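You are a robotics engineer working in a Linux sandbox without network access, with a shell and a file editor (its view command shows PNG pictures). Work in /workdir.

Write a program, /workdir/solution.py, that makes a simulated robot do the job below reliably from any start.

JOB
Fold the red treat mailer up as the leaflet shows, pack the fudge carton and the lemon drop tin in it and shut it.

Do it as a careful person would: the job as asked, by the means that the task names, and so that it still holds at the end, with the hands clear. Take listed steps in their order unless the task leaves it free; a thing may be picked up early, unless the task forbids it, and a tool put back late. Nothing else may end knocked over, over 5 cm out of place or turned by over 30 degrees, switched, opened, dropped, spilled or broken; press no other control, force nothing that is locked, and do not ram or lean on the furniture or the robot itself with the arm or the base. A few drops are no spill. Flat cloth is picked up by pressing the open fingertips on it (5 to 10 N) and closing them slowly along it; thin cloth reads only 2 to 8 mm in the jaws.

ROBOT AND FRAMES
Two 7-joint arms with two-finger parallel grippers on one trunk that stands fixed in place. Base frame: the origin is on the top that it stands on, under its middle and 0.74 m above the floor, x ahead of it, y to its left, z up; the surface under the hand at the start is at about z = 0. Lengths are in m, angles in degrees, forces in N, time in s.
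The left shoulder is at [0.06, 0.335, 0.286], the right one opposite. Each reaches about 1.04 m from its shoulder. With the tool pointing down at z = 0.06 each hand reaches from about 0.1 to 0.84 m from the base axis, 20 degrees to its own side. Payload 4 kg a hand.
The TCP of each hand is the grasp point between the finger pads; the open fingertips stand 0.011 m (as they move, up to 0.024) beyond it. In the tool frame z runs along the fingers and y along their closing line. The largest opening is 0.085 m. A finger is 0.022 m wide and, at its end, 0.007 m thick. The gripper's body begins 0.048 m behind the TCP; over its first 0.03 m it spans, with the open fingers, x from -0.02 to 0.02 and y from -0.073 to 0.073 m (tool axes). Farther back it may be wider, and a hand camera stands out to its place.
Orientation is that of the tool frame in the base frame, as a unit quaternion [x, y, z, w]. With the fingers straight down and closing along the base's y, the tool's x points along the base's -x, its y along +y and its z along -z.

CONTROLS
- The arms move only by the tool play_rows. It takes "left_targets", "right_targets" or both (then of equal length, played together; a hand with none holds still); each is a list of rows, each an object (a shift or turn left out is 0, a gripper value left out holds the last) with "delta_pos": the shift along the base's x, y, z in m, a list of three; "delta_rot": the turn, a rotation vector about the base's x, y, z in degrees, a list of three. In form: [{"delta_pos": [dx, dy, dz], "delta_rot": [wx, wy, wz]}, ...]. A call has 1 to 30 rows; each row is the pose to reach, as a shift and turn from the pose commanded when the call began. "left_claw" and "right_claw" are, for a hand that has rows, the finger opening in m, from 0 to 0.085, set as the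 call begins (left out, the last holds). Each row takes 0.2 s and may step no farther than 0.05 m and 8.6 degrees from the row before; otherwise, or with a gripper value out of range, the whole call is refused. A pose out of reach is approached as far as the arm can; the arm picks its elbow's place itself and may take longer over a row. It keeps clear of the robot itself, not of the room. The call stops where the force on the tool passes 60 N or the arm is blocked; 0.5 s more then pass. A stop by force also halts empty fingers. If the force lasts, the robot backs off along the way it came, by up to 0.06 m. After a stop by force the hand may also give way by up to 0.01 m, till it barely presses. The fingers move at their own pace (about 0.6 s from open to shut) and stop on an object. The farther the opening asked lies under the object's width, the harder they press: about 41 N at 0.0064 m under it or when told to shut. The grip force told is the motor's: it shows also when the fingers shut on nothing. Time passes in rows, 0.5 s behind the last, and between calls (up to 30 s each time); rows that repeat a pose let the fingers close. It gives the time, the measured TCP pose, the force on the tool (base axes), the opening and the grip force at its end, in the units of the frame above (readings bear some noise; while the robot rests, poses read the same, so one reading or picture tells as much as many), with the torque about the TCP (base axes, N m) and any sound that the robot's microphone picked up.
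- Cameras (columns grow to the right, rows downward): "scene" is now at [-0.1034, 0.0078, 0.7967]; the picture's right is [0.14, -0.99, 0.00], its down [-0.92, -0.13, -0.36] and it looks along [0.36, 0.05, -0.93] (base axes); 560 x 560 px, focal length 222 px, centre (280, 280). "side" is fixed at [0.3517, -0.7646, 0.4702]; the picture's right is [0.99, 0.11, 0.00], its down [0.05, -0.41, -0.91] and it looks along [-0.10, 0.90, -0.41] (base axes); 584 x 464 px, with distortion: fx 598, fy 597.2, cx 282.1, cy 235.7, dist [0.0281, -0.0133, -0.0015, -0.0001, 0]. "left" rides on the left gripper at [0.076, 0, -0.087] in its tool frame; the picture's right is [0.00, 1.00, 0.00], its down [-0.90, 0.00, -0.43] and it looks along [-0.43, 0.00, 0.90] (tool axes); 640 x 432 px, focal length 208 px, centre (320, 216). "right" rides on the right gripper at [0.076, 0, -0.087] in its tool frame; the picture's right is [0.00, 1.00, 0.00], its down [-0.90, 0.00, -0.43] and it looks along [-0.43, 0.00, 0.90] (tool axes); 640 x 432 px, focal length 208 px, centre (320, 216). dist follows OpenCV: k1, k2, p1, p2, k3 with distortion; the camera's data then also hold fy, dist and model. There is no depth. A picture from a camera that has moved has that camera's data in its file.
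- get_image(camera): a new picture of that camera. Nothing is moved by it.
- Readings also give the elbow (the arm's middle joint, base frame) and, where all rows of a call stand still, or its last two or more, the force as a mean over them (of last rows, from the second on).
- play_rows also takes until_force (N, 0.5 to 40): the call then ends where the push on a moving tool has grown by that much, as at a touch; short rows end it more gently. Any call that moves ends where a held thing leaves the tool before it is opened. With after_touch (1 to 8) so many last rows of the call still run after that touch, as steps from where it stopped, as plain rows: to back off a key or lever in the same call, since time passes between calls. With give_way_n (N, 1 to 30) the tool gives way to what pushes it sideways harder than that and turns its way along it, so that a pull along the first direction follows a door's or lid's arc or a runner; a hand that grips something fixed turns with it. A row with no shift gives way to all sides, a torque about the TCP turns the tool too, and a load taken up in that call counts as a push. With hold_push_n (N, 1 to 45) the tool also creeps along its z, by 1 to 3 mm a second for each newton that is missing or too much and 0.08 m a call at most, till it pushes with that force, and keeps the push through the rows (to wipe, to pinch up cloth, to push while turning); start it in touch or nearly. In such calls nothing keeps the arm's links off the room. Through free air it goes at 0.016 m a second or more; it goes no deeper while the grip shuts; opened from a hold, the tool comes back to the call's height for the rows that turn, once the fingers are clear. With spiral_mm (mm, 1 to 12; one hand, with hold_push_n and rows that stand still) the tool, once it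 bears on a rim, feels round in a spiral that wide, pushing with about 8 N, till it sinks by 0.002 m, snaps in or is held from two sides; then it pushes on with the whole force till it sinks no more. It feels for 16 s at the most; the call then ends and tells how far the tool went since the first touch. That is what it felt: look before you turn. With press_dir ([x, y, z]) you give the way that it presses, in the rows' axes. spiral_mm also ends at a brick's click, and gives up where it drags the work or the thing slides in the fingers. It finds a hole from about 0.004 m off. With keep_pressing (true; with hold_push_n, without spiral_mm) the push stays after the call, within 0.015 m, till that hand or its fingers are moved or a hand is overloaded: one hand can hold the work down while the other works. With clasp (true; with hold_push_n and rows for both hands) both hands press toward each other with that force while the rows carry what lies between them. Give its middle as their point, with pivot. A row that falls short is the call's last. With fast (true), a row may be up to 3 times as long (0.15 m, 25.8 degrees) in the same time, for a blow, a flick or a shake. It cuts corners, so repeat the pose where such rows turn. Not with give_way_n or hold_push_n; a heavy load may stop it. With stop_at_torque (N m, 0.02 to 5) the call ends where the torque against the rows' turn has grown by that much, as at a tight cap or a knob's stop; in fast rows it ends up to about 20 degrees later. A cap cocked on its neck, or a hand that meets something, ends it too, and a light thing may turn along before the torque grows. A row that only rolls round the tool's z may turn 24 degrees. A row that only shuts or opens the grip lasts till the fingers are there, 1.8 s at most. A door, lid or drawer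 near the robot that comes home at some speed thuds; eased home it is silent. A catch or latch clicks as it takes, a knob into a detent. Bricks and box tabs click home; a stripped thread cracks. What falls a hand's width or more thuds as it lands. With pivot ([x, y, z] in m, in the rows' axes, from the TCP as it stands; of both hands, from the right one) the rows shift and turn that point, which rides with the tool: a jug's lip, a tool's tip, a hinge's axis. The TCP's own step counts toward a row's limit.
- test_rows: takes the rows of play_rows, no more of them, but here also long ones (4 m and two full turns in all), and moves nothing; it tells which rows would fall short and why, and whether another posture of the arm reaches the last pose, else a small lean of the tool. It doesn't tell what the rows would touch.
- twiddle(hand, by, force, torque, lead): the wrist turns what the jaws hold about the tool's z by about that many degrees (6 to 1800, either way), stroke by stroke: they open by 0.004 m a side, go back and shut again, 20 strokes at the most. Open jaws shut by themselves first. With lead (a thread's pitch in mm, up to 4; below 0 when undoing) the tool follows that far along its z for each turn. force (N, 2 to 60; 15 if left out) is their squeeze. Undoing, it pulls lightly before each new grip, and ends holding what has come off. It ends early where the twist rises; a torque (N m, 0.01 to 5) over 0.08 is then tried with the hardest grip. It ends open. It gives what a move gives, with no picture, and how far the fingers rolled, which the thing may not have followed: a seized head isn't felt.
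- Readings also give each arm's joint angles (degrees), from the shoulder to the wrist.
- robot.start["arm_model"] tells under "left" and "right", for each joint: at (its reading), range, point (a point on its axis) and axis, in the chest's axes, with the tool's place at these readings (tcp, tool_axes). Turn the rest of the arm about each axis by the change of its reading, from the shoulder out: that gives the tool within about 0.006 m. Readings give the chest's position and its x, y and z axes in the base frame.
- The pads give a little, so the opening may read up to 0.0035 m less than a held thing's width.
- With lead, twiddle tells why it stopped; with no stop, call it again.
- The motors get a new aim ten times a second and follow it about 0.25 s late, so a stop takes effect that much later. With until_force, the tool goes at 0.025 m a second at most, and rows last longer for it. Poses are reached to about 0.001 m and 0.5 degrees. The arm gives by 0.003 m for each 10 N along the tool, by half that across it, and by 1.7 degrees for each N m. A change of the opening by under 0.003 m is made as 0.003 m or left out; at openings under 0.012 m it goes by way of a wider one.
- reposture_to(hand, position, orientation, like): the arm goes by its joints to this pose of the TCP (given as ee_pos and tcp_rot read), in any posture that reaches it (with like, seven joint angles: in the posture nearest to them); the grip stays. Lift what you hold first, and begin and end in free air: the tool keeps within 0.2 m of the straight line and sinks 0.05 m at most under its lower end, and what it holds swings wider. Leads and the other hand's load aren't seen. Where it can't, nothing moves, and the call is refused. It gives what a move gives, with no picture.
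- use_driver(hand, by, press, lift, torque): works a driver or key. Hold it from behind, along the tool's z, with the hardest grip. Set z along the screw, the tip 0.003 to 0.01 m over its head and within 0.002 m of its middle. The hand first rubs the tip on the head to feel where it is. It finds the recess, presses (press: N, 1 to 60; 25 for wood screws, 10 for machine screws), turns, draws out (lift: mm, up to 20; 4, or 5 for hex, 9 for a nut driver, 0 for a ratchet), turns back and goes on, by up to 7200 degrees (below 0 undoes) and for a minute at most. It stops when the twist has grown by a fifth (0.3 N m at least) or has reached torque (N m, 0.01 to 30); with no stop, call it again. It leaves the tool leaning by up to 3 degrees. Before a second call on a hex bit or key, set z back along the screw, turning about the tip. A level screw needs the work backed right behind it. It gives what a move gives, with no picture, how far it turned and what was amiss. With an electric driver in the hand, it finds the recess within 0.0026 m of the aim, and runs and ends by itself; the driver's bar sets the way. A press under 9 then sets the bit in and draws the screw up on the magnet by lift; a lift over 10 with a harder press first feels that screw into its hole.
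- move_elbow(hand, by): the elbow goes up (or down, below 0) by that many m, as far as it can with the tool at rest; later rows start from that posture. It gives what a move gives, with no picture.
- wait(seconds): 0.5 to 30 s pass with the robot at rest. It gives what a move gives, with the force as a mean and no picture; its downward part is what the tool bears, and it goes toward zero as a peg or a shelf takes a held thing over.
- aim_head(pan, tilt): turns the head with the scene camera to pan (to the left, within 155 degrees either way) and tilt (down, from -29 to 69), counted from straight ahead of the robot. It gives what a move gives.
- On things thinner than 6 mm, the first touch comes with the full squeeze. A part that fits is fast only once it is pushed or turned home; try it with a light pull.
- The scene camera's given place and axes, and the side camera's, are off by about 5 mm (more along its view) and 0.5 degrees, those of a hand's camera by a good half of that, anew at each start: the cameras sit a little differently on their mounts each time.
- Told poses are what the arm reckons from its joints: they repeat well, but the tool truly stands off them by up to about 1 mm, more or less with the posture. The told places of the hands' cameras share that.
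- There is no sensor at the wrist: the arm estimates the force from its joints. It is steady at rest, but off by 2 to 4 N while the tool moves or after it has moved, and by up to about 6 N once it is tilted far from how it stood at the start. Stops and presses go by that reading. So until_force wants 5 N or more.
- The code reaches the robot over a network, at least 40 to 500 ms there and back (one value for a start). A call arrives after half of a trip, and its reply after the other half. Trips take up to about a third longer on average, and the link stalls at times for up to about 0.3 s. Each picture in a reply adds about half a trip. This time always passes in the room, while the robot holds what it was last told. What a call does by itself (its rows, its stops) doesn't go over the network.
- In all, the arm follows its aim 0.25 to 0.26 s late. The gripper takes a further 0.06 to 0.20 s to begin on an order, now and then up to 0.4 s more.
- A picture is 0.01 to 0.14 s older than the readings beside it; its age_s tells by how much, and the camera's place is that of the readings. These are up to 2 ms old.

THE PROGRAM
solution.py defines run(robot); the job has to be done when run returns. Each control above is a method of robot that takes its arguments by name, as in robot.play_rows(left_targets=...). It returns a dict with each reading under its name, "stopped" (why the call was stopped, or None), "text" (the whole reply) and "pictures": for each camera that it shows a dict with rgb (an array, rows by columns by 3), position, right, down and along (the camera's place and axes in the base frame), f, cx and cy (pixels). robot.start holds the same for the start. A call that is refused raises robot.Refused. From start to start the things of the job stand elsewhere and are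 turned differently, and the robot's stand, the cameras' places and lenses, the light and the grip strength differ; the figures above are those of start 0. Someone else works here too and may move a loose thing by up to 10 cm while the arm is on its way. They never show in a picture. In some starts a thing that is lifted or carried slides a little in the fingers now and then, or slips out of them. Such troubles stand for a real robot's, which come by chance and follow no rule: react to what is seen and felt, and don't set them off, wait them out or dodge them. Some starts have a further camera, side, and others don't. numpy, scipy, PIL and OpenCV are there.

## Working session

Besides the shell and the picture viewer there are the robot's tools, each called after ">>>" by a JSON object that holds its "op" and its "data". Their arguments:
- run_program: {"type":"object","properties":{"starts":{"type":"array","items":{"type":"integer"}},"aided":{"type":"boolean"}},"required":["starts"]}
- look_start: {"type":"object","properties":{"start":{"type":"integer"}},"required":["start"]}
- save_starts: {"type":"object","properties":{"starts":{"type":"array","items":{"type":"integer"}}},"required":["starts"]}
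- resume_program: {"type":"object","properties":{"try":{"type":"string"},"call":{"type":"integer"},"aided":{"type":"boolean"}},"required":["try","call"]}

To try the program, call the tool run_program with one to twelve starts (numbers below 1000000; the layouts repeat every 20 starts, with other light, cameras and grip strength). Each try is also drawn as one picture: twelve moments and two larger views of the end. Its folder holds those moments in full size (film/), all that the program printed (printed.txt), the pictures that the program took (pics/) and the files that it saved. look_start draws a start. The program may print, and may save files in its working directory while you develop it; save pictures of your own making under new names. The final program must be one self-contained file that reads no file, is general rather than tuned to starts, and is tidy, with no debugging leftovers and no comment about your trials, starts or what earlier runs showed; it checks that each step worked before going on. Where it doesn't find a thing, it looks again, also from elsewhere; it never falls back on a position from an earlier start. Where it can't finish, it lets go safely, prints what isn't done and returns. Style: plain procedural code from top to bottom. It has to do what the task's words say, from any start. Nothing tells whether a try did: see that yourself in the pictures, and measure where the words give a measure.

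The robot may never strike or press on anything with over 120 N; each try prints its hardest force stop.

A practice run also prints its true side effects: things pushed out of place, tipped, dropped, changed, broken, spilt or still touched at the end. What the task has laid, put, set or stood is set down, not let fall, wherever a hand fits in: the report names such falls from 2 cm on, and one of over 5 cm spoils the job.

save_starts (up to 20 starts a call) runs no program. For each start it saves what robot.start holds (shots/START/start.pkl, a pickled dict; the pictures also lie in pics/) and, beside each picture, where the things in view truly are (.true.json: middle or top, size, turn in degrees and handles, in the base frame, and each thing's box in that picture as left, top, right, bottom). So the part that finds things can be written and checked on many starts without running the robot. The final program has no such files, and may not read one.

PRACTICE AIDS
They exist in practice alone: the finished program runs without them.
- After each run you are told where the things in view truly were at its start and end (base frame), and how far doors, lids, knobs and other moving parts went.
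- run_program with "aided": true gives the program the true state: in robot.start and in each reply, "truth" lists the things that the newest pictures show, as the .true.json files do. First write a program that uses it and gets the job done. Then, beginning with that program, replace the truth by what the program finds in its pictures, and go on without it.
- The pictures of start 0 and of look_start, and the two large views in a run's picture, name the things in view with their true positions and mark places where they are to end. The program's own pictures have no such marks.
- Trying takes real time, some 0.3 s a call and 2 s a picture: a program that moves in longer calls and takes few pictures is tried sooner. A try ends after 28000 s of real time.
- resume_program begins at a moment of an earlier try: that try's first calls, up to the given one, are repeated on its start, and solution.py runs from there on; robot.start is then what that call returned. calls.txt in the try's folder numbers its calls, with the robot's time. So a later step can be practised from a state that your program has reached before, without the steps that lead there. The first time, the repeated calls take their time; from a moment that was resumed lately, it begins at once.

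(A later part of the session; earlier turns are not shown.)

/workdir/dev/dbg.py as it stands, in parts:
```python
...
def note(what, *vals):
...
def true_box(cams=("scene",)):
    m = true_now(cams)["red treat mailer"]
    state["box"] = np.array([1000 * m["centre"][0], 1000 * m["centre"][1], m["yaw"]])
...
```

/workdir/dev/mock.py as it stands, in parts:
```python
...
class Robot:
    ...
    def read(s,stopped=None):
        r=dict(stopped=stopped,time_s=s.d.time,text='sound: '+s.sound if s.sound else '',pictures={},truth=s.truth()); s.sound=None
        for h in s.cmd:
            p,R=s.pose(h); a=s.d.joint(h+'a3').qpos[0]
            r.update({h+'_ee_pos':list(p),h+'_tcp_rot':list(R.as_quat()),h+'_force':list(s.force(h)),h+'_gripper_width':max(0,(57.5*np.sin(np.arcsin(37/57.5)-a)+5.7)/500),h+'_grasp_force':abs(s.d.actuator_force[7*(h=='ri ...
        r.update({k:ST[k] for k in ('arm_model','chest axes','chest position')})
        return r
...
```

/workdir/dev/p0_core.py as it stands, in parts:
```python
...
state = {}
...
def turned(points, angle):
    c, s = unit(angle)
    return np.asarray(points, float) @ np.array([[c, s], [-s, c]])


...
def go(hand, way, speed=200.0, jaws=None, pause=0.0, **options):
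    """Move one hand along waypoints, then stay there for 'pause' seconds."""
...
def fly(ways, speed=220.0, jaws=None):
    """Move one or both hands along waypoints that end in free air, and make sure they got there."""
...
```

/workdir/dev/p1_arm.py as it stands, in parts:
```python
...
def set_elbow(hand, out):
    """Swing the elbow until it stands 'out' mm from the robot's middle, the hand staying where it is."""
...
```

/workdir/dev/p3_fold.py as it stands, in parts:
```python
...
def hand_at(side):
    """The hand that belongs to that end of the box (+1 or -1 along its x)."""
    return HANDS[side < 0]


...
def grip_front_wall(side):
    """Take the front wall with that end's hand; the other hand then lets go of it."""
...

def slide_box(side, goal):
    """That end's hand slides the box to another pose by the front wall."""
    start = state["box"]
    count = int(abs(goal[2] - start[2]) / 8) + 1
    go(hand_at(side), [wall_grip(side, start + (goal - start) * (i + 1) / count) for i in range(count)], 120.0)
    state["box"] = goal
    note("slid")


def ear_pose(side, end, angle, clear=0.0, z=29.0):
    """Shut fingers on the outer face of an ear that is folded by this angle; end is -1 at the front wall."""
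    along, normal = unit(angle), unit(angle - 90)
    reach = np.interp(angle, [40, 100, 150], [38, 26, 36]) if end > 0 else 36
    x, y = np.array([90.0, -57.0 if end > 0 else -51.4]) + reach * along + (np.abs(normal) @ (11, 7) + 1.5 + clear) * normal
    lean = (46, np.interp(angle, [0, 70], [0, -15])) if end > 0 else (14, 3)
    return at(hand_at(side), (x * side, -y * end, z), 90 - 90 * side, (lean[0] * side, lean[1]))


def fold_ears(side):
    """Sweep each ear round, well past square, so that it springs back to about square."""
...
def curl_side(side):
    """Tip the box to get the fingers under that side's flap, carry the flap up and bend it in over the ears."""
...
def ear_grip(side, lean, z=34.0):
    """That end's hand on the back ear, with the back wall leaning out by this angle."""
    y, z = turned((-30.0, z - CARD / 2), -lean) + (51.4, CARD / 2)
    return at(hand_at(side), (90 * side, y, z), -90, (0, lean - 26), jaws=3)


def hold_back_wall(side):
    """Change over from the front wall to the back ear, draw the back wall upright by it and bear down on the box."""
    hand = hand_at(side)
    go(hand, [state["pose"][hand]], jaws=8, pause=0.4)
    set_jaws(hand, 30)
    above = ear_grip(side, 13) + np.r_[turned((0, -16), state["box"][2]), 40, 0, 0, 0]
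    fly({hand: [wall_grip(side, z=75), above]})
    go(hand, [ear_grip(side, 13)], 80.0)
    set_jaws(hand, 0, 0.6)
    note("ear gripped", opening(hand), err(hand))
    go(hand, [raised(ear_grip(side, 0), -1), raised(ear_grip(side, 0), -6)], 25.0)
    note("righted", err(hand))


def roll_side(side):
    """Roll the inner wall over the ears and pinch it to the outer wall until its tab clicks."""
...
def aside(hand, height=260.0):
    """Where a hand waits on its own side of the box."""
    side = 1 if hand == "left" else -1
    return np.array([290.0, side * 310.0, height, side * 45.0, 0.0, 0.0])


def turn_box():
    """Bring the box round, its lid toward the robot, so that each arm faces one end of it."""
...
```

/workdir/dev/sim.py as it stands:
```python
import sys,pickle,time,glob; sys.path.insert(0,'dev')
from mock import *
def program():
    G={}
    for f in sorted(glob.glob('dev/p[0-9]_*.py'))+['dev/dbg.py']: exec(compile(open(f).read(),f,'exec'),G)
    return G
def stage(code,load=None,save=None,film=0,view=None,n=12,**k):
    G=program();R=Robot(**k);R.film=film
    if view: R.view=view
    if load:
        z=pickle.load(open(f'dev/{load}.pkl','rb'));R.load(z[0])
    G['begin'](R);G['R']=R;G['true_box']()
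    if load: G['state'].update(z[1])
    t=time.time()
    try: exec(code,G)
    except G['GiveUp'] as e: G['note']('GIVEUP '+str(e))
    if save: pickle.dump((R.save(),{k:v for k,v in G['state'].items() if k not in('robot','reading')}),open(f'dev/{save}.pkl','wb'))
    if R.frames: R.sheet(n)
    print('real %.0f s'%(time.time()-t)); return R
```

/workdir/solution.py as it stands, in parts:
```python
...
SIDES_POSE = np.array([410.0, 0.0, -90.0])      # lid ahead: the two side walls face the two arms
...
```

```bash
cd /workdir; python3 - <<'E'
s=open('dev/p3_fold.py').read()
a=s.index("def slide_box");b=s.index("def ear_pose")
s=s[:a]+'''def slide_box(side, goal):
    """That end's hand slides the box to another pose by what it holds of it."""
    hand, start = hand_at(side), state["box"]
    grip, count = state["pose"][hand], int(abs(goal[2] - start[2]) / 8) + 1
    way = []
    for box in np.linspace(start, goal, count + 1)[1:]:
        spin = box[2] - start[2]
        way.append(np.r_[box[:2] + turned(grip[:2] - start[:2], spin), grip[2], grip[3] + spin, turned(grip[4:], spin)])
    go(hand, way, 120.0)
    state["box"] = goal
    note("slid")


'''+s[b:]
s=s.replace("(0, lean - 26), jaws=3)","(0, lean - 33), jaws=3)").replace("ear_grip(side, 13)","ear_grip(side, 12)").replace("turned((0, -16), state[\"box\"][2]), 40","turned((0, -26), state[\"box\"][2]), 40")
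open('dev/p3_fold.py','w').write(s)
E
cat > t.py <<'E'
import sys; sys.path.insert(0,'dev')
from sim import *
stage('''
ONLY[0]="^(bw|fw|.[fb]e|.lw)";ELB[0]=1
true_box();turn_box();true_box();set_elbow("right",190);fold_ears(-1); grip_front_wall(-1); slide_box(-1,SIDES_POSE+(0,-30,0));
fly({"left":[aside("left",200)]});set_elbow("left",170);fold_ears(1)
''',load='walls',save='ears')
stage('''
ONLY[0]="^(bw|fw|r|lbe)";R.latch=False;ELB[0]=1;true_box()
curl_side(1);hold_back_wall(-1);roll_side(1)
''',load='ears',film=3,view=(-80,10,1.0,(0,0,0)),n=16)
E
python3 t.py | cut -c1-260
```

```text
 134 slid  | off 0.2 0.2 0.0 tilt 0 bw=82 fw=90 lbe=-3 lfe=-3 rbe=-3 rfe=-3 || Rpada~riw:7 Rpadb~riw:7 Ra~CURL:5 Rb~CURL:5 Lswing~mm:13 E l93..314 q6>28 r284..376 q6>47
 136 slid  | off 0.2 0.1 0.0 tilt 0 bw=82 fw=90 lbe=-3 lfe=-3 rbe=-3 rfe=-3 ||  E l285..322 q6>27
 156 ear R d[ 0.2 -1.   0.3] z45.3 F[ 1 -4  0] | off 3.2 2.0 -2.0 tilt 0 bw=71 fw=90 lbe=141 lfe=-3 llw=47 rbe=-3 rfe=-3 || Rswing~mm:46 Rbkb~lbe:1 Rpadb~lbe:2 Rpada~lbe:8 Rcoupa~llw:5 E r141..262 q6>56
 165 ear R d[-0.3 -0.3  0.1] z52.4 F[-2 -2  0] | off 0.8 -0.9 0.5 tilt 0 bw=83 fw=90 lbe=80 lfe=161 llw=16 rbe=-3 rfe=-3 || Rcoupa~llw:2 Rpada~lbe:2 Rpadb~lbe:1 Rbka~lfe:1 Rpada~lfe:2 Rpadb~lfe:2 Rbkb~lfe:3 E r45..179 q6>49
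 167 ears  | off 0.7 -0.2 0.1 tilt 0 bw=81 fw=90 lbe=80 lfe=94 llw=14 rbe=-3 rfe=-3 || Rbkb~lfe:2 Rpadb~lfe:1 E r53..118 q6>49
 176 slid  | off 0.9 0.0 -0.1 tilt 0 bw=82 fw=90 lbe=80 lfe=94 llw=14 rbe=-3 rfe=-3 ||  E l322..334 q6>27 r49..144 q6>56
 197 ear L d[0.2 1.1 0.3] z45.2 F[1 4 0] | off -2.2 2.1 2.0 tilt 0 bw=70 fw=90 lbe=80 lfe=94 llw=14 rbe=141 rfe=-3 rlw=47 || Lswing~mm:49 Lbka~rbe:1 Lpada~rbe:2 Lpadb~rbe:7 Lcoupb~rlw:5 E l115..382 q6>36
 206 ear L d[-0.3  0.3  0.2] z52.5 F[-2  1  0] | off 0.3 -0.8 -0.5 tilt 0 bw=82 fw=90 lbe=80 lfe=94 llw=14 rbe=81 rfe=162 rlw=16 || Lcoupb~rlw:2 Lpadb~rbe:2 Lpada~rbe:1 Lbkb~rfe:1 Lpadb~rfe:2 Lpada~rfe:2 Lbka~rfe:3 E l23..156 q6>55
 208 ears  | off 0.3 -0.1 -0.1 tilt 0 bw=81 fw=90 lbe=80 lfe=94 llw=14 rbe=81 rfe=94 rlw=14 || Lbka~rfe:2 Lpada~rfe:1 E l29..91 q6>55
real 8 s
 216 caught  | off -0.3 0.4 0.3 tilt 0 bw=82 fw=90 lbe=80 rbe=81 rfe=94 riw=7 rlw=14 row=16 rwt=8 || Lbka~riw:1 E l92..314 q6>28 r75..376 q6>47
 223 curled L d[0.1 0.  0.6] z67.8 F[0 0 2] | off -0.4 0.3 0.2 tilt 0 bw=81 fw=90 lbe=80 rbe=90 rfe=94 riw=53 rlw=14 row=90 rwt=70 || Lbka~riw:1 Lpada~riw:2 Lpadb~riw:2 E l19..185 q6>62
 226 free  | off -0.3 0.3 0.2 tilt 0 bw=82 fw=90 lbe=80 rbe=81 rfe=94 riw=27 rlw=14 row=48 rwt=37 || Lpadb~riw:1 Lpada~riw:1 E l37..190 q6>70
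 236 ear gripped 0.7 R d[0.1 0.1 0.5] z62.6 F[0 0 2] | off 7.9 13.5 9.5 tilt 0 bw=87 fw=82 lbe=81 rbe=84 rfe=91 riw=23 rlw=12 row=45 rwt=34 || Rpada~lbe:39 Rpadb~lbe:37 E r75..113 q6>56
 238 righted R d[1.  0.1 5.5] z53.7 F[ 0  0 20] | off 13.5 33.8 26.4 tilt 0 bw=91 fw=81 lbe=64 rbe=89 rfe=91 riw=20 rlw=16 row=44 rwt=30 || Rpada~lbe:36 Rpadb~lbe:43 E r101..104 q6>73
 240 upright L d[0. 0. 0.] z90.6 F[0 0 0] | off 13.5 31.0 29.1 tilt 0 bw=91 fw=82 lbe=62 rbe=88 rfe=91 riw=21 rlw=20 row=44 rwt=31 || Rpada~lbe:58 Rpadb~lbe:59 Rlinka~llw:1 E l173..199 q6>74
 241 roll 57.8 L d[ 0.  0. -0.] z85.8 F[0 0 0] | off 13.5 28.6 27.6 tilt 1 bw=91 fw=85 lbe=62 rbe=88 rfe=91 riw=21 rlw=20 row=44 rwt=31 || Rpada~lbe:39 Rpadb~lbe:24 Rlinka~llw:4 E l174..174 q6>76
 242 roll 47.8 L d[ 0.  0. -0.] z78.9 F[0 0 0] | off 13.2 29.1 27.9 tilt 0 bw=91 fw=84 lbe=63 rbe=88 rfe=91 riw=21 rlw=20 row=44 rwt=32 || Rlinka~llw:4 Rpada~lbe:39 Rpadb~lbe:42 E l135..155 q6>72
 243 roll 41.8 L d[0.  0.1 0.1] z66.3 F[0 0 0] | off 13.4 27.8 27.4 tilt 0 bw=91 fw=85 lbe=63 rbe=88 rfe=91 riw=21 rlw=20 row=44 rwt=31 || Rpada~lbe:40 Rpadb~lbe:33 Rlinka~llw:1 La~CURL:28 E l91..113 q6>73
 245 roll 29.8 L d[0.1 0.1 0.2] z55.4 F[0 0 1] | off 13.5 30.0 28.8 tilt 0 bw=90 fw=83 lbe=61 rbe=87 rfe=91 riw=21 rlw=20 row=44 rwt=31 || La~CURL:30 Rpada~lbe:39 Rpadb~lbe:23 E l56..73 q6>77
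 246 roll 17.8 L d[0.1 0.  0.2] z51.7 F[0 0 1] | off 13.7 32.0 30.0 tilt 0 bw=90 fw=82 lbe=60 rbe=87 rfe=91 riw=21 rlw=20 row=44 rwt=31 || La~CURL:35 Rpada~lbe:40 Rpadb~lbe:21 Lbka~fw:5 Rlinka~llw:3 E l40..40 q6>80
 247 roll 9.1 L d[0.7 0.5 3. ] z49.5 F[ 1  3 10] | off 12.4 37.1 33.1 tilt 0 bw=90 fw=73 lbe=57 rbe=87 rfe=91 riw=21 rlw=20 row=44 rwt=31 || La~CURL:38 Rpada~lbe:42 Rpadb~lbe:19 Lfola~fw:11 Rlinka~llw:3 Lbka~fw:2 E l40..40 q6>80
real 4 s
```

```bash
cd /workdir && ls && wc -l dev/*.py t.py && cat dev/p0_core.py dev/p1_arm.py
```

```text
__pycache__
all.png
dev
mk.sh
pics
runs
shots
solution.py
start0
summ.py
t.py
t2.py
v.png
v1.png
   45 dev/dbg.py
   31 dev/e1.py
   20 dev/e2.py
   11 dev/e3.py
   13 dev/g.py
   72 dev/lib.py
  198 dev/mock.py
   17 dev/mont.py
   29 dev/ortho.py
  176 dev/p0_core.py
   32 dev/p1_arm.py
   95 dev/p2_place.py
  250 dev/p3_fold.py
   19 dev/sim.py
   13 dev/top.py
   11 t.py
 1032 total
import re

import numpy as np
import cv2
from scipy.optimize import least_squares
from scipy.spatial.transform import Rotation

# ---------------------------------------------------------------- moving the hands
# A hand pose is [x, y, z, turn, lean_x, lean_y] in the base frame: the TCP, the compass direction of the
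# camera side of the hand, and how far the wrist leans toward +x and +y.

HANDS = ("left", "right")
TURN_FROM = {"left": -225.0, "right": -135.0}   # the wrist's travel spans a full turn from here
FINGERS_DOWN = Rotation.from_euler("x", 180, degrees=True)
CARD = 3.1

state = {}


class GiveUp(Exception):
    """A step could not be brought about."""


def unit(angle):
    return np.array([np.cos(np.radians(angle)), np.sin(np.radians(angle))])


def turned(points, angle):
    c, s = unit(angle)
    return np.asarray(points, float) @ np.array([[c, s], [-s, c]])


def wrap(angle):
    return (angle + 180.0) % 360.0 - 180.0


def orientation(pose):
    lean = Rotation.from_rotvec([-pose[5], pose[4], 0.0], degrees=True)
    return lean * Rotation.from_euler("z", pose[3], degrees=True) * FINGERS_DOWN


def tip_length(opening):
    """How far the fingertips stand beyond the TCP."""
    return np.sqrt(57.5 ** 2 - (opening / 2 - 5.7) ** 2) - 33.2


def pose_from(position, rot, near):
    """The pose with this position and orientation whose turn lies nearest to 'near'."""
    tail = rot.apply([0, 0, -1.0])
    lean = tail[:2] / max(np.hypot(*tail[:2]), 1e-9) * np.degrees(np.arccos(np.clip(tail[2], -1, 1)))
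    side = (Rotation.from_rotvec([lean[1], -lean[0], 0.0], degrees=True) * rot).apply([1.0, 0, 0])
    return np.r_[position, near + wrap(np.degrees(np.arctan2(side[1], side[0])) - near), lean]


def measured(hand):
    reading = state["reading"]
    roll = reading[hand + "_joint angles"][6] * (-1 if hand == "left" else 1)
    return pose_from(1000 * np.array(reading[hand + "_ee_pos"]), Rotation.from_quat(reading[hand + "_tcp_rot"]),
                     state["pose"][hand][3] if hand in state["pose"] else roll)


def force(hand):
    return np.array(state["reading"][hand + "_force"], float)


def opening(hand):
    return 1000 * state["reading"][hand + "_gripper_width"]


def at(hand, tip, turn, lean=(0, 0), jaws=0.0, nose=(0, 0), frame=None):
    """Pose that puts the fingertips' middle, or the point 'nose' (tool x, y) beside it, at 'tip' of a frame."""
    x, y, yaw = state["box"] if frame is None else frame
    pose = np.zeros(6)
    pose[3] = TURN_FROM[hand] + (turn + yaw - TURN_FROM[hand]) % 360
    pose[4:] = turned(lean, yaw)
    pose[:3] = np.r_[turned(tip[:2], yaw) + (x, y), tip[2]] - orientation(pose).apply([*nose, tip_length(jaws)])
    return pose


def raised(pose, by):
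    return pose + np.array([0, 0, by, 0, 0, 0])


def in_rows(start, way, speed, count=None):
    """Even steps along the waypoints: 'speed' mm a second at the most, and within a row's turn."""
    knots = np.array([start, *way])
    steps = np.diff(knots, axis=0)
    spin = np.hypot(steps[:, 4], steps[:, 5]) + np.abs(steps[:, 3])
    length = np.maximum(np.linalg.norm(steps[:, :3], axis=1) / (0.2 * speed), spin / 8.2)
    if count is None:
        cuts = np.maximum(np.ceil(length - 1e-6), 1).astype(int)
        return [a + step * (i + 1) / n for a, step, n in zip(knots, steps, cuts) for i in range(n)]
    along = np.r_[0, np.cumsum(length + 1e-6)]
    return [np.array([np.interp(t, along, column) for column in knots.T])
            for t in np.linspace(0, along[-1], count + 1)[1:]]


def play(rows, jaws, carrying=False, **options):
    """Play the hands' rows, 30 to a call; False if the robot stopped them."""
    claws = {hand + "_claw": float(width) / 1000 for hand, width in jaws.items() if width is not None}
    while any(rows.values()):
        targets = {}
        for hand, poses in rows.items():
            start = state["pose"][hand]
            back = orientation(start).inv()
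            targets[hand + "_targets"] = [
                {"delta_pos": ((pose[:3] - start[:3]) / 1000).tolist(),
                 "delta_rot": (orientation(pose) * back).as_rotvec(degrees=True).tolist()} for pose in poses[:30]]
            state["pose"][hand] = poses[:30][-1]
        state["reading"] = state["robot"].play_rows(**targets, **claws, **options)
        stopped, claws = state["reading"]["stopped"], {}
        if not stopped:
            rows = {hand: poses[30:] for hand, poses in rows.items()}
            continue
        # A stop leaves both hands where they stand, without any push.
        wanted, state["pose"] = state["pose"], {hand: measured(hand) for hand in HANDS}
        if carrying or "left the tool" not in stopped:
            return False
        # The robot takes card that both fingers only touched for a load: go on from where it stopped.
        row = re.search(r"row (\d+)", stopped)
        row = min(int(row.group(1)) if row else 30, len(poses[:30])) - 1
        rest = {hand: rows[hand][row:] if hand in rows else [wanted[hand]] * len(poses[row:]) for hand in HANDS}
        count = max(len(in_rows(state["pose"][hand], rest[hand][:1], 150.0)) for hand in HANDS)
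        rows = {hand: in_rows(state["pose"][hand], rest[hand][:1], 150.0, count) + rest[hand][1:] for hand in HANDS}
    return True


def go(hand, way, speed=200.0, jaws=None, pause=0.0, **options):
    """Move one hand along waypoints, then stay there for 'pause' seconds."""
    rows = in_rows(state["pose"][hand], way, speed)
    done = play({hand: rows + rows[-1:] * int(round(pause / 0.2))}, {hand: jaws}, **options)
    if not done and "until_force" not in options:
        raise GiveUp("the %s hand was stopped: %s" % (hand, state["reading"]["stopped"]))
    return done


def fly(ways, speed=220.0, jaws=None):
    """Move one or both hands along waypoints that end in free air, and make sure they got there."""
    rows = {hand: in_rows(state["pose"][hand], way, speed) for hand, way in ways.items()}
    count = max(len(poses) for poses in rows.values())
    if not play({hand: poses + poses[-1:] * (count - len(poses)) for hand, poses in rows.items()}, jaws or {}):
        raise GiveUp("a hand was stopped on its way: %s" % state["reading"]["stopped"])
    for hand, way in ways.items():
        for attempt in range(3):
            off = measured(hand) - way[-1]
            if np.linalg.norm(off[:3]) < 2.0 and np.abs(off[3:]).max() < 1.5:
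                break
            if attempt == 2:
                raise GiveUp("the %s hand does not get to its place" % hand)
            state["pose"][hand] = measured(hand)
            go(hand, way[-1:], 100.0)


def set_jaws(hand, width, pause=0.4):
    go(hand, [state["pose"][hand]], jaws=width, pause=pause)


def over(hand, pose, height):
    """Waypoints up to a height, across, and down to the pose."""
    here = state["pose"][hand]
    up, across = raised(here, max(height - here[2], 0)), raised(pose, max(height - pose[2], 0))
    return [up, across, pose]


def press(hand, pose, newtons=25.0):
    """Lower the fingertips onto the card at this pose until the arm's give bears on it with about that force."""
    before = force(hand)[2]
    depth = 1.5 + 0.3 * newtons
    go(hand, [raised(pose, 3), pose, raised(pose, -depth)], 60.0)
    for attempt in range(3):
        missing = newtons - (force(hand)[2] - before)
        if missing < 0.25 * newtons:
            return depth
        depth += min(0.3 * missing, 4.0)
        go(hand, [raised(pose, -depth)], 30.0)
    raise GiveUp("the %s hand finds nothing to press on" % hand)
# ---------------------------------------------------------------- keeping the elbows in

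def arm_at(hand, joints):
    """TCP, tool orientation and elbow for these joint angles, from the robot's own arm model."""
    model, start = state["arms"][hand], state["reading"]
    rot, shift, elbow = Rotation.from_matrix(np.array(start["chest axes"]).T), np.array(start["chest position"]), None
    for index, (angle, zero, point, axis) in enumerate(zip(joints, model["at"], model["point"], model["axis"])):
        place = rot.apply(point) + shift
        if index == 3:
            elbow = place
        rot = rot * Rotation.from_rotvec(np.array(axis) * (angle - zero), degrees=True)
        shift = place - rot.apply(point)
    tool = rot * Rotation.from_matrix(np.array(model["tool_axes"]).T)
    return 1000 * (rot.apply(model["tcp"]) + shift), tool, 1000 * elbow


def set_elbow(hand, out):
    """Swing the elbow until it stands 'out' mm from the robot's middle, the hand staying where it is."""
    pose = state["pose"][hand]
    goal = orientation(pose)

    def misses(joints):
        tcp, tool, elbow = arm_at(hand, joints)
        return np.r_[tcp - pose[:3], 300 * (tool * goal.inv()).as_rotvec(),
                     0.1 * (elbow[1] - (out if hand == "left" else -out))]
    low, high = np.array(state["arms"][hand]["range"]).T + [[4.0], [-4.0]]
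    low[[1, 5]] = 5.0
    fits = [least_squares(misses, (60, 25, 60, 115, -40, 60, roll), bounds=(low, high), max_nfev=25)
            for roll in (-90, 90)]
    joints = min(fits, key=lambda fit: fit.cost).x
    state["reading"] = state["robot"].reposture_to(hand=hand, position=(pose[:3] / 1000).tolist(),
                                                   orientation=goal.as_quat().tolist(), like=joints.tolist())
```

```bash
cd /workdir && cat dev/p2_place.py dev/p3_fold.py
```

```text
# ---------------------------------------------------------------- bringing the flat blank into place

WALLS_POSE = np.array([285.0, -105.0, 0.0])     # lid to the left: front and back wall face the two arms
SIDES_POSE = np.array([410.0, 0.0, 90.0])      # lid ahead: the two side walls face the two arms
TURNING_SPOT = np.array([282.0, 8.0])           # the blank can make a full turn about here
BLANK_MIDDLE = np.array([0.0, 39.0])            # middle of the smallest circle round the blank
ROBOT_FEET = np.array([[35.0, 0.0], [60.0, 330.0], [60.0, -330.0]])
SHOULDERS = {"left": np.array([60.0, 335.0, 286.0]), "right": np.array([60.0, -335.0, 286.0])}
# Pairs of inside corners of the blank's outline: a fingertip in each, and it cannot get away.
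CAGES = [np.array(pair) for side in (1.0, -1.0) for pair in (
    [(137 * side, 53), (-137 * side, -53)], [(82 * side, 202), (-137 * side, -53)])]


def room_for(hand, poses):
    """Least margin to the robot's feet, the elbow's fold and the wrist's stops, up to the first pose without any."""
    margins = []
    for pose in poses:
        parts = pose[:3] + orientation(pose).apply([(0, 0, -60), (0, 55, -60), (0, -55, -60), (85, 0, -100),
                                                    (-25, 0, -100), (0, 0, -310)])
        margin = min(np.linalg.norm(parts[:5, None, :2] - ROBOT_FEET, axis=2).min() - 62,
                     np.linalg.norm(parts[5] - SHOULDERS[hand]) - 258, 150 - abs(pose[3] - TURN_FROM[hand] - 180))
        if margin < 0:
            break
        margins.append(margin)
    return np.array(margins)


def blank_way(start):
    """Poses of the blank on its way: to the turning spot, round, and on to where the walls are folded."""
    start = np.r_[start[:2], wrap(start[2])]
    knots = [start]
    if abs(start[2]) > 12:
        knots += [np.r_[TURNING_SPOT - turned(BLANK_MIDDLE, yaw), yaw]
                  for yaw in np.linspace(start[2], 0, int(abs(start[2]) / 6) + 2)]
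    knots.append(WALLS_POSE)
    way = [start]
    for a, b in zip(knots, knots[1:]):
        count = int(max(np.linalg.norm(b[:2] - a[:2]) / 22, abs(b[2] - a[2]) / 6)) + 1
        way += [a + (b - a) * (i + 1) / count for i in range(count)]
    return way


def nook_pose(hand, grip, box, gap=0.0, z=0.0):
    """Shut fingers leaning into an inside corner of the blank, 'gap' clear of both its edges."""
    corner, quarter, lean = grip
    out = np.sign(corner)
    nose = -np.round([out @ unit(quarter), out @ unit(quarter - 90)]) * (11, 7)
    pose = at(hand, (*(corner + out * (gap + 0.5)), z), quarter, -out * lean, nose=nose, frame=box)
    pose[3] = quarter + box[2]
    return pose


def best_cage(way):
    """The pair of corners, and the hands' turns in them, that takes the blank farthest along its way."""
    options = []
    for pair in CAGES + [pair[::-1] for pair in CAGES]:
        across = np.degrees(np.arctan2(*(pair[0] - pair[1])[::-1]))
        usable = way[:np.argmin([abs(wrap(box[2] + across - 90)) < 82 for box in way] + [False])]
        if len(usable) < 2:
            continue
        best = {}
        for hand, corner in zip(HANDS, pair):
            scores = []
            first = int(round((TURN_FROM[hand] - way[0][2]) / 90)) * 90
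            for lean, cost in (((9, 9), 0), ((18, 1), 100), ((1, 18), 100)):
                for quarter in range(first, first + 361, 90):
                    grip = corner, quarter, lean
                    margins = room_for(hand, (nook_pose(hand, grip, box) for box in usable))
                    scores.append((len(margins), np.minimum(margins, 60).sum() / max(len(margins), 1) - cost, grip))
            best[hand] = max(scores, key=lambda score: score[:2])
        options.append((min(best[hand][0] for hand in HANDS), sum(best[hand][1] for hand in HANDS),
                        {hand: best[hand][2] for hand in HANDS}))
    reach, _, grips = max(options, key=lambda option: option[:2], default=(0, 0, None))
    if reach < 2:
        raise GiveUp("the hands cannot get at the blank's corners")
    return way[:reach], grips


def shove_blank():
    """Cage the blank between two fingertips on the table and take it as far along its way as they can."""
    way, grips = best_cage(blank_way(state["box"]))

    def both(box, gap, z):
        return {hand: nook_pose(hand, grips[hand], box, gap, z) for hand in HANDS}
    fly({hand: over(hand, pose, 90) for hand, pose in both(way[0], 10, 15).items()}, jaws=dict.fromkeys(HANDS, 0))
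    note("cage", len(way), str({h: (*g[0].astype(int).tolist(), *g[1:]) for h, g in grips.items()}), way[-1])
    steps = [both(way[0], 10, z) for z in (7, 1, -1.2)] + [both(way[0], gap, -1.2) for gap in (6, 2, 2)]
    steps += [both(box, 2, -1.2) for box in way[1:]] + [both(way[-1], gap, -1.2) for gap in (2, 1, 0.5, 0.5, 4, 6)]
    steps += [both(way[-1], 6, z) for z in (10, 50)]
    if not play({hand: [step[hand] for step in steps] for hand in HANDS}, {}):
        raise GiveUp("the blank does not slide: %s" % state["reading"]["stopped"])
    state["box"] = way[-1]
    note("shoved", err())
    fly({hand: [pose] for hand, pose in both(way[-1], 6, 70).items()})
# ---------------------------------------------------------------- folding

def flap_pose(hand, hinge, out, corner, lean, turn):
    """Shut fingers behind a flap, their leading corner at (outward, up) from the flap's hinge."""
    nose = -11.0 if abs(wrap(turn - out)) < 90 else 11.0
    return at(hand, np.r_[hinge + corner[0] * unit(out), corner[1]], turn, lean * unit(out), nose=(nose, 0))


def hold_pose(hand, spot, turn, lean, jaws=85.0):
    """Spread fingertips on the flat card, the hand leaning toward its camera side."""
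    return at(hand, (*spot, CARD), turn, lean * unit(turn), jaws=jaws, nose=(11 * np.sign(lean), 0))


def behind_flap(hand, hinge, out, length, angle, overlap, lean, turn):
    """Pose in which the fingers bear a flap at this angle, reaching 'overlap' past its free edge."""
    edge = length * unit(angle) + CARD / 2 * unit(angle - 90) + (0, CARD / 2)
    return flap_pose(hand, hinge, out, edge - overlap * unit(max(angle, 90 - lean)), lean, turn)


def peel(hand, hinge, out, length, turn):
    """Lift a flat flap by friction: a steady push on its cut edge while the fingertips rise along its arc."""
    inward = np.r_[-unit(out + state["box"][2]), 0.0]

    def pose(outward, up, lean=0.0):
        return flap_pose(hand, hinge, out, (outward, up), lean, turn)

    def lift(push, level, lean):
        fly({hand: [raised(state["pose"][hand], 2), pose(length + 12, 26), pose(length + 10, 6)]}, 120.0)
        go(hand, [pose(length + 8, level)], 30.0)
        arc = [pose(length * unit(angle)[0] - 1, level + length * unit(angle)[1], lean * angle / 30)
               for angle in (0,) * 9 + (1, 3, 7, 12, 18, 24, 30)]
        play({hand: arc}, {}, hold_push_n=push, press_dir=inward.tolist())
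        state["pose"][hand] = measured(hand)
        note("lift", err(hand), (measured(hand) - arc[-1])[:3] @ inward)
        return -force(hand) @ inward > push / 2

    for push in (14, 16, 18):
        if lift(push, -0.3, 0):
            break
    # The crease now keeps the flap ajar: take its edge again, higher up on the fingers.
    lift(9, 0.5, 22)


def swing_up(hand, hinge, out, length, turn, to, pause):
    """Carry a peeled flap to an angle and hold it there for the crease to set."""
    way = [behind_flap(hand, hinge, out, length, angle, 11, 25, turn) for angle in np.linspace(45, to, int(to / 10))]
    go(hand, way, 50.0, pause=pause)
    note("swung", hand, force(hand))
    return way[::-1]


def fold_front_wall():
    hinge = np.array([50.0, -51.4])
    hold = hold_pose("left", (25, 10), 90, 25)
    fly({"left": over("left", raised(hold, 20), 60),
         "right": over("right", flap_pose("right", hinge, -90, (70, 20), 0, -90), 110)},
        jaws={"left": 85, "right": 0})
    press("left", hold, 34)
    peel("right", hinge, -90, 58, -90)
    back = swing_up("right", hinge, -90, 58, -90, 145, 8.0)
    fly({"right": back[1:9:2] + [flap_pose("right", hinge, -90, (45, 60), 20, -90)]}, 120.0)
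    note("front wall")


def fold_back_wall():
    # Raise the tuck flap to serve as a handle.
    hinge = np.array([45.0, 209.1])
    hold = hold_pose("right", (20, 165), -90, 30)
    fly({"left": [raised(state["pose"]["left"], 60), flap_pose("left", hinge, 90, (64, 70), 0, 90),
                  flap_pose("left", hinge, 90, (64, 20), 0, 90)]}, jaws={"left": 0})
    fly({"right": over("right", raised(hold, 20), 110)}, jaws={"right": 85})
    press("right", hold, 34)
    peel("left", hinge, 90, 52, 90)
    back = swing_up("left", hinge, 90, 52, 90, 105, 0.4)
    fly({"left": back[1:6:2] + [flap_pose("left", hinge, 90, (50, 70), 10, 90)]}, 120.0)
    note("tuck")
    hold = hold_pose("right", (36, 5), -90, 30)
    fly({"right": over("right", raised(hold, 20), 65)})
    press("right", hold, 30)
    fly({"left": [at("left", (-30, 222, 66), 0, jaws=0), at("left", (-30, 222, 20), 0)]}, jaws={"left": 85})
    go("left", [at("left", (-30, 209.1, 20), 0)], 40.0, jaws=0, pause=0.8)
    note("gripped", opening("left"))

    # Draw lid and back wall upright by it.
    def drawn(angle):
        crease = np.array([51.4, CARD / 2]) + np.interp(angle, [0, 30], [157.7, 157.0]) * unit(angle)
        tilt = np.interp(angle, [0, 45, 96], [90, 94, 103])
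        y, z = crease + 18.5 * unit(tilt)
        return at("left", (-30, y, z), 0, (0, 90 - tilt))
    go("left", [drawn(a) for a in np.linspace(0, 96, 15)], 110.0, pause=2.0)
    note("drawn", force("left"), force("right"))
    go("left", [drawn(a) for a in np.linspace(90, 56, 6)], 150.0)
    set_jaws("left", 85)
    side = hold_pose("right", (193, 0), 0, 0, jaws=70)
    fly({"left": [raised(state["pose"]["left"], 60), at("left", (55, 250, 220), 90, (0, 20))],
         "right": over("right", raised(side, 20), 110)}, jaws={"right": 70})
    note("let go")

    # Push the wall on from behind, past upright, so that it springs back to nearly upright.
    press("right", side, 28)
    hinge = np.array([60.0, 51.4])
    fly({"left": [flap_pose("left", hinge, 90, (190, 90), 40, 90), flap_pose("left", hinge, 90, (125, 30), 54, 90)]},
        jaws={"left": 0})
    way = [behind_flap("left", hinge, 90, 58, a, 11, np.interp(a, [80, 137], [54, 35]), 90)
           for a in np.linspace(45, 146, 12)]
    go("left", way, 70.0, pause=12.0)
    note("swung", force("left"))
    fly({"left": way[-3:3:-2] + [flap_pose("left", hinge, 90, (95, 70), 45, 90)]}, 120.0)
    note("back wall")


def hand_at(side):
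    """The hand that belongs to that end of the box (+1 or -1 along its x)."""
    return HANDS[side < 0]


def wall_grip(side, box=None, z=30.0, y=-51.4, tilt=0.0):
    """That end's hand on the front wall; with a tilt it raises the box's other end off the table."""
    x, z = turned((-38.0, z), -tilt) + (93.0, 0.0)
    return at(hand_at(side), (x * side, y, z), 90 - 90 * side, ((15 + tilt) * side, 0), frame=box)


def grip_front_wall(side):
    """Take the front wall with that end's hand; the other hand then lets go of it."""
    hand, other = hand_at(side), hand_at(-side)
    fly({hand: over(hand, wall_grip(side, z=70, y=-57), 125)}, jaws={hand: 45})
    go(hand, [wall_grip(side, y=-54)], 100.0)
    go(hand, [wall_grip(side)], 30.0, jaws=0, pause=0.6)
    if opening(hand) < 1:
        raise GiveUp("the front wall is not in the fingers")
    if state.get("holder") == other:
        set_jaws(other, 30)
        fly({other: [wall_grip(-side, z=85)]})
    state["holder"] = hand


def slide_box(side, goal):
    """That end's hand slides the box to another pose by what it holds of it."""
    hand, start = hand_at(side), state["box"]
    grip, count = state["pose"][hand], int(abs(goal[2] - start[2]) / 8) + 1
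    way = []
    for box in np.linspace(start, goal, count + 1)[1:]:
        spin = box[2] - start[2]
        way.append(np.r_[box[:2] + turned(grip[:2] - start[:2], spin), grip[2], grip[3] + spin, turned(grip[4:], spin)])
    go(hand, way, 120.0)
    state["box"] = goal
    note("slid")


def ear_pose(side, end, angle, clear=0.0, z=29.0):
    """Shut fingers on the outer face of an ear that is folded by this angle; end is -1 at the front wall."""
    along, normal = unit(angle), unit(angle - 90)
    reach = np.interp(angle, [40, 100, 150], [38, 26, 36]) if end > 0 else 36
    x, y = np.array([90.0, -57.0 if end > 0 else -51.4]) + reach * along + (np.abs(normal) @ (11, 7) + 1.5 + clear) * normal
    lean = (46, np.interp(angle, [0, 70], [0, -15])) if end > 0 else (14, 3)
    return at(hand_at(side), (x * side, -y * end, z), 90 - 90 * side, (lean[0] * side, lean[1]))


def fold_ears(side):
    """Sweep each ear round, well past square, so that it springs back to about square."""
    hand = hand_at(side)

    def outside(y, z, lean):
        return at(hand, (175 * side, y, z), 90 - 90 * side, (lean * side, 0))
    fly({hand: over(hand, outside(-20, 70, 25), 110)}, jaws={hand: 0})
    for end, approach in ((1, outside(78, 29, 38)), (-1, outside(-78, 25, 14))):
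        fly({hand: [approach, ear_pose(side, end, 0, 14)]})
        go(hand, [ear_pose(side, end, angle) for angle in np.linspace(0, 160, 14)], 70.0, pause=1.6)
        note("ear", err(hand))
        fly({hand: [ear_pose(side, end, 130), ear_pose(side, end, 105), ear_pose(side, end, 80, 8),
                    outside(0, 25, 20)]}, 150.0)
    note("ears")


def side_pose(side, x, z, lean, aside, jaws=0.0):
    """Fingers astride a side wall, the gripping face of the outer fingertip at x, z; 'aside' clears the lid."""
    return at(hand_at(side), (x * side, -4, z), -90, (lean * side, -aside), jaws=jaws, nose=(0, -side * jaws / 2))


def tilted(pose, side, angle):
    """A holding pose after the box has been tipped up about the bottom edge of that end."""
    yaw = state["box"][2]
    edge = np.r_[state["box"][:2] + 94.0 * side * unit(yaw), 0.0]
    swing = Rotation.from_rotvec(np.r_[unit(yaw + 90), 0.0] * angle * side, degrees=True)
    return pose_from(edge + swing.apply(pose[:3] - edge), swing * orientation(pose), pose[3])


def curl_side(side):
    """Tip the box to get the fingers under that side's flap, carry the flap up and bend it in over the ears."""
    hand, holder = hand_at(side), hand_at(-side)
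    grip = state["pose"][holder]
    fly({hand: over(hand, side_pose(side, 236, 15, 25, 0), 50)}, jaws={hand: 0})
    go(holder, [tilted(grip, -side, 9)], 20.0)
    go(hand, [side_pose(side, 218, 17, 28, 0), side_pose(side, 206, 30, 30, 0)], 100.0)
    go(holder, [tilted(grip, -side, angle) for angle in (6, 4, 2, 1, 0)], 20.0)
    note("caught")
    way = [(186, 57, 30, 0), (160, 80, 32, 3), (125, 94, 32, 10), (90, 96, 28, 16), (62, 89, 20, 20),
           (48, 72, 8, 22), (45, 54, 0, 22), (47, 45, -4, 22)]
    go(hand, [side_pose(side, *knot) for knot in way], 80.0, pause=2.0)
    note("curled", err(hand))
    fly({hand: [side_pose(side, *knot) for knot in ((48, 72, 8, 22), (70, 100, 22, 18), (130, 112, 32, 8))]}, 110.0)
    fly({hand: [side_pose(side, 160, 62, 42, 5, 85)]}, jaws={hand: 85})
    note("free")


def ear_grip(side, lean, z=34.0):
    """That end's hand on the back ear, with the back wall leaning out by this angle."""
    y, z = turned((-30.0, z - CARD / 2), -lean) + (51.4, CARD / 2)
    return at(hand_at(side), (90 * side, y, z), -90, (0, lean - 33), jaws=3)


def hold_back_wall(side):
    """Change over from the front wall to the back ear, draw the back wall upright by it and bear down on the box."""
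    hand = hand_at(side)
    go(hand, [state["pose"][hand]], jaws=8, pause=0.4)
    set_jaws(hand, 30)
    above = ear_grip(side, 12) + np.r_[turned((0, -26), state["box"][2]), 40, 0, 0, 0]
    fly({hand: [wall_grip(side, z=75), above]})
    go(hand, [ear_grip(side, 12)], 80.0)
    set_jaws(hand, 0, 0.6)
    note("ear gripped", opening(hand), err(hand))
    go(hand, [raised(ear_grip(side, 0), -1), raised(ear_grip(side, 0), -6)], 25.0)
    note("righted", err(hand))


def roll_side(side):
    """Roll the inner wall over the ears and pinch it to the outer wall until its tab clicks."""
    hand = hand_at(side)
    go(hand, [side_pose(side, *knot, 85) for knot in ((145, 42, 48, 6), (120, 48, 48, 8), (95, 52, 48, 10))], 80.0)
    note("upright", err(hand))
    for *knot, jaws in ((95, 52, 46, 12, 58), (96, 49, 32, 15, 48), (96, 40, 18, 20, 42), (96, 32, 6, 22, 30),
                        (95.5, 29, 0, 22, 18), (95, 24, 0, 22, 9)):
        go(hand, [side_pose(side, *knot, jaws)], 40.0, jaws=jaws)
        note("roll", opening(hand), err(hand))


def aside(hand, height=260.0):
    """Where a hand waits on its own side of the box."""
    side = 1 if hand == "left" else -1
    return np.array([290.0, side * 310.0, height, side * 45.0, 0.0, 0.0])


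def turn_box():
    """Bring the box round, its lid toward the robot, so that each arm faces one end of it."""
    fly({"right": over("right", aside("right"), 180), "left": [raised(state["pose"]["left"], 90)]})
    fly({"left": over("left", wall_grip(1, z=250, y=-60), 265)})
    set_elbow("left", 130)
    grip_front_wall(1)
    slide_box(1, np.array([310.0, -20.0, 70.0]))
    slide_box(1, SIDES_POSE + (0, 30, 0))
```

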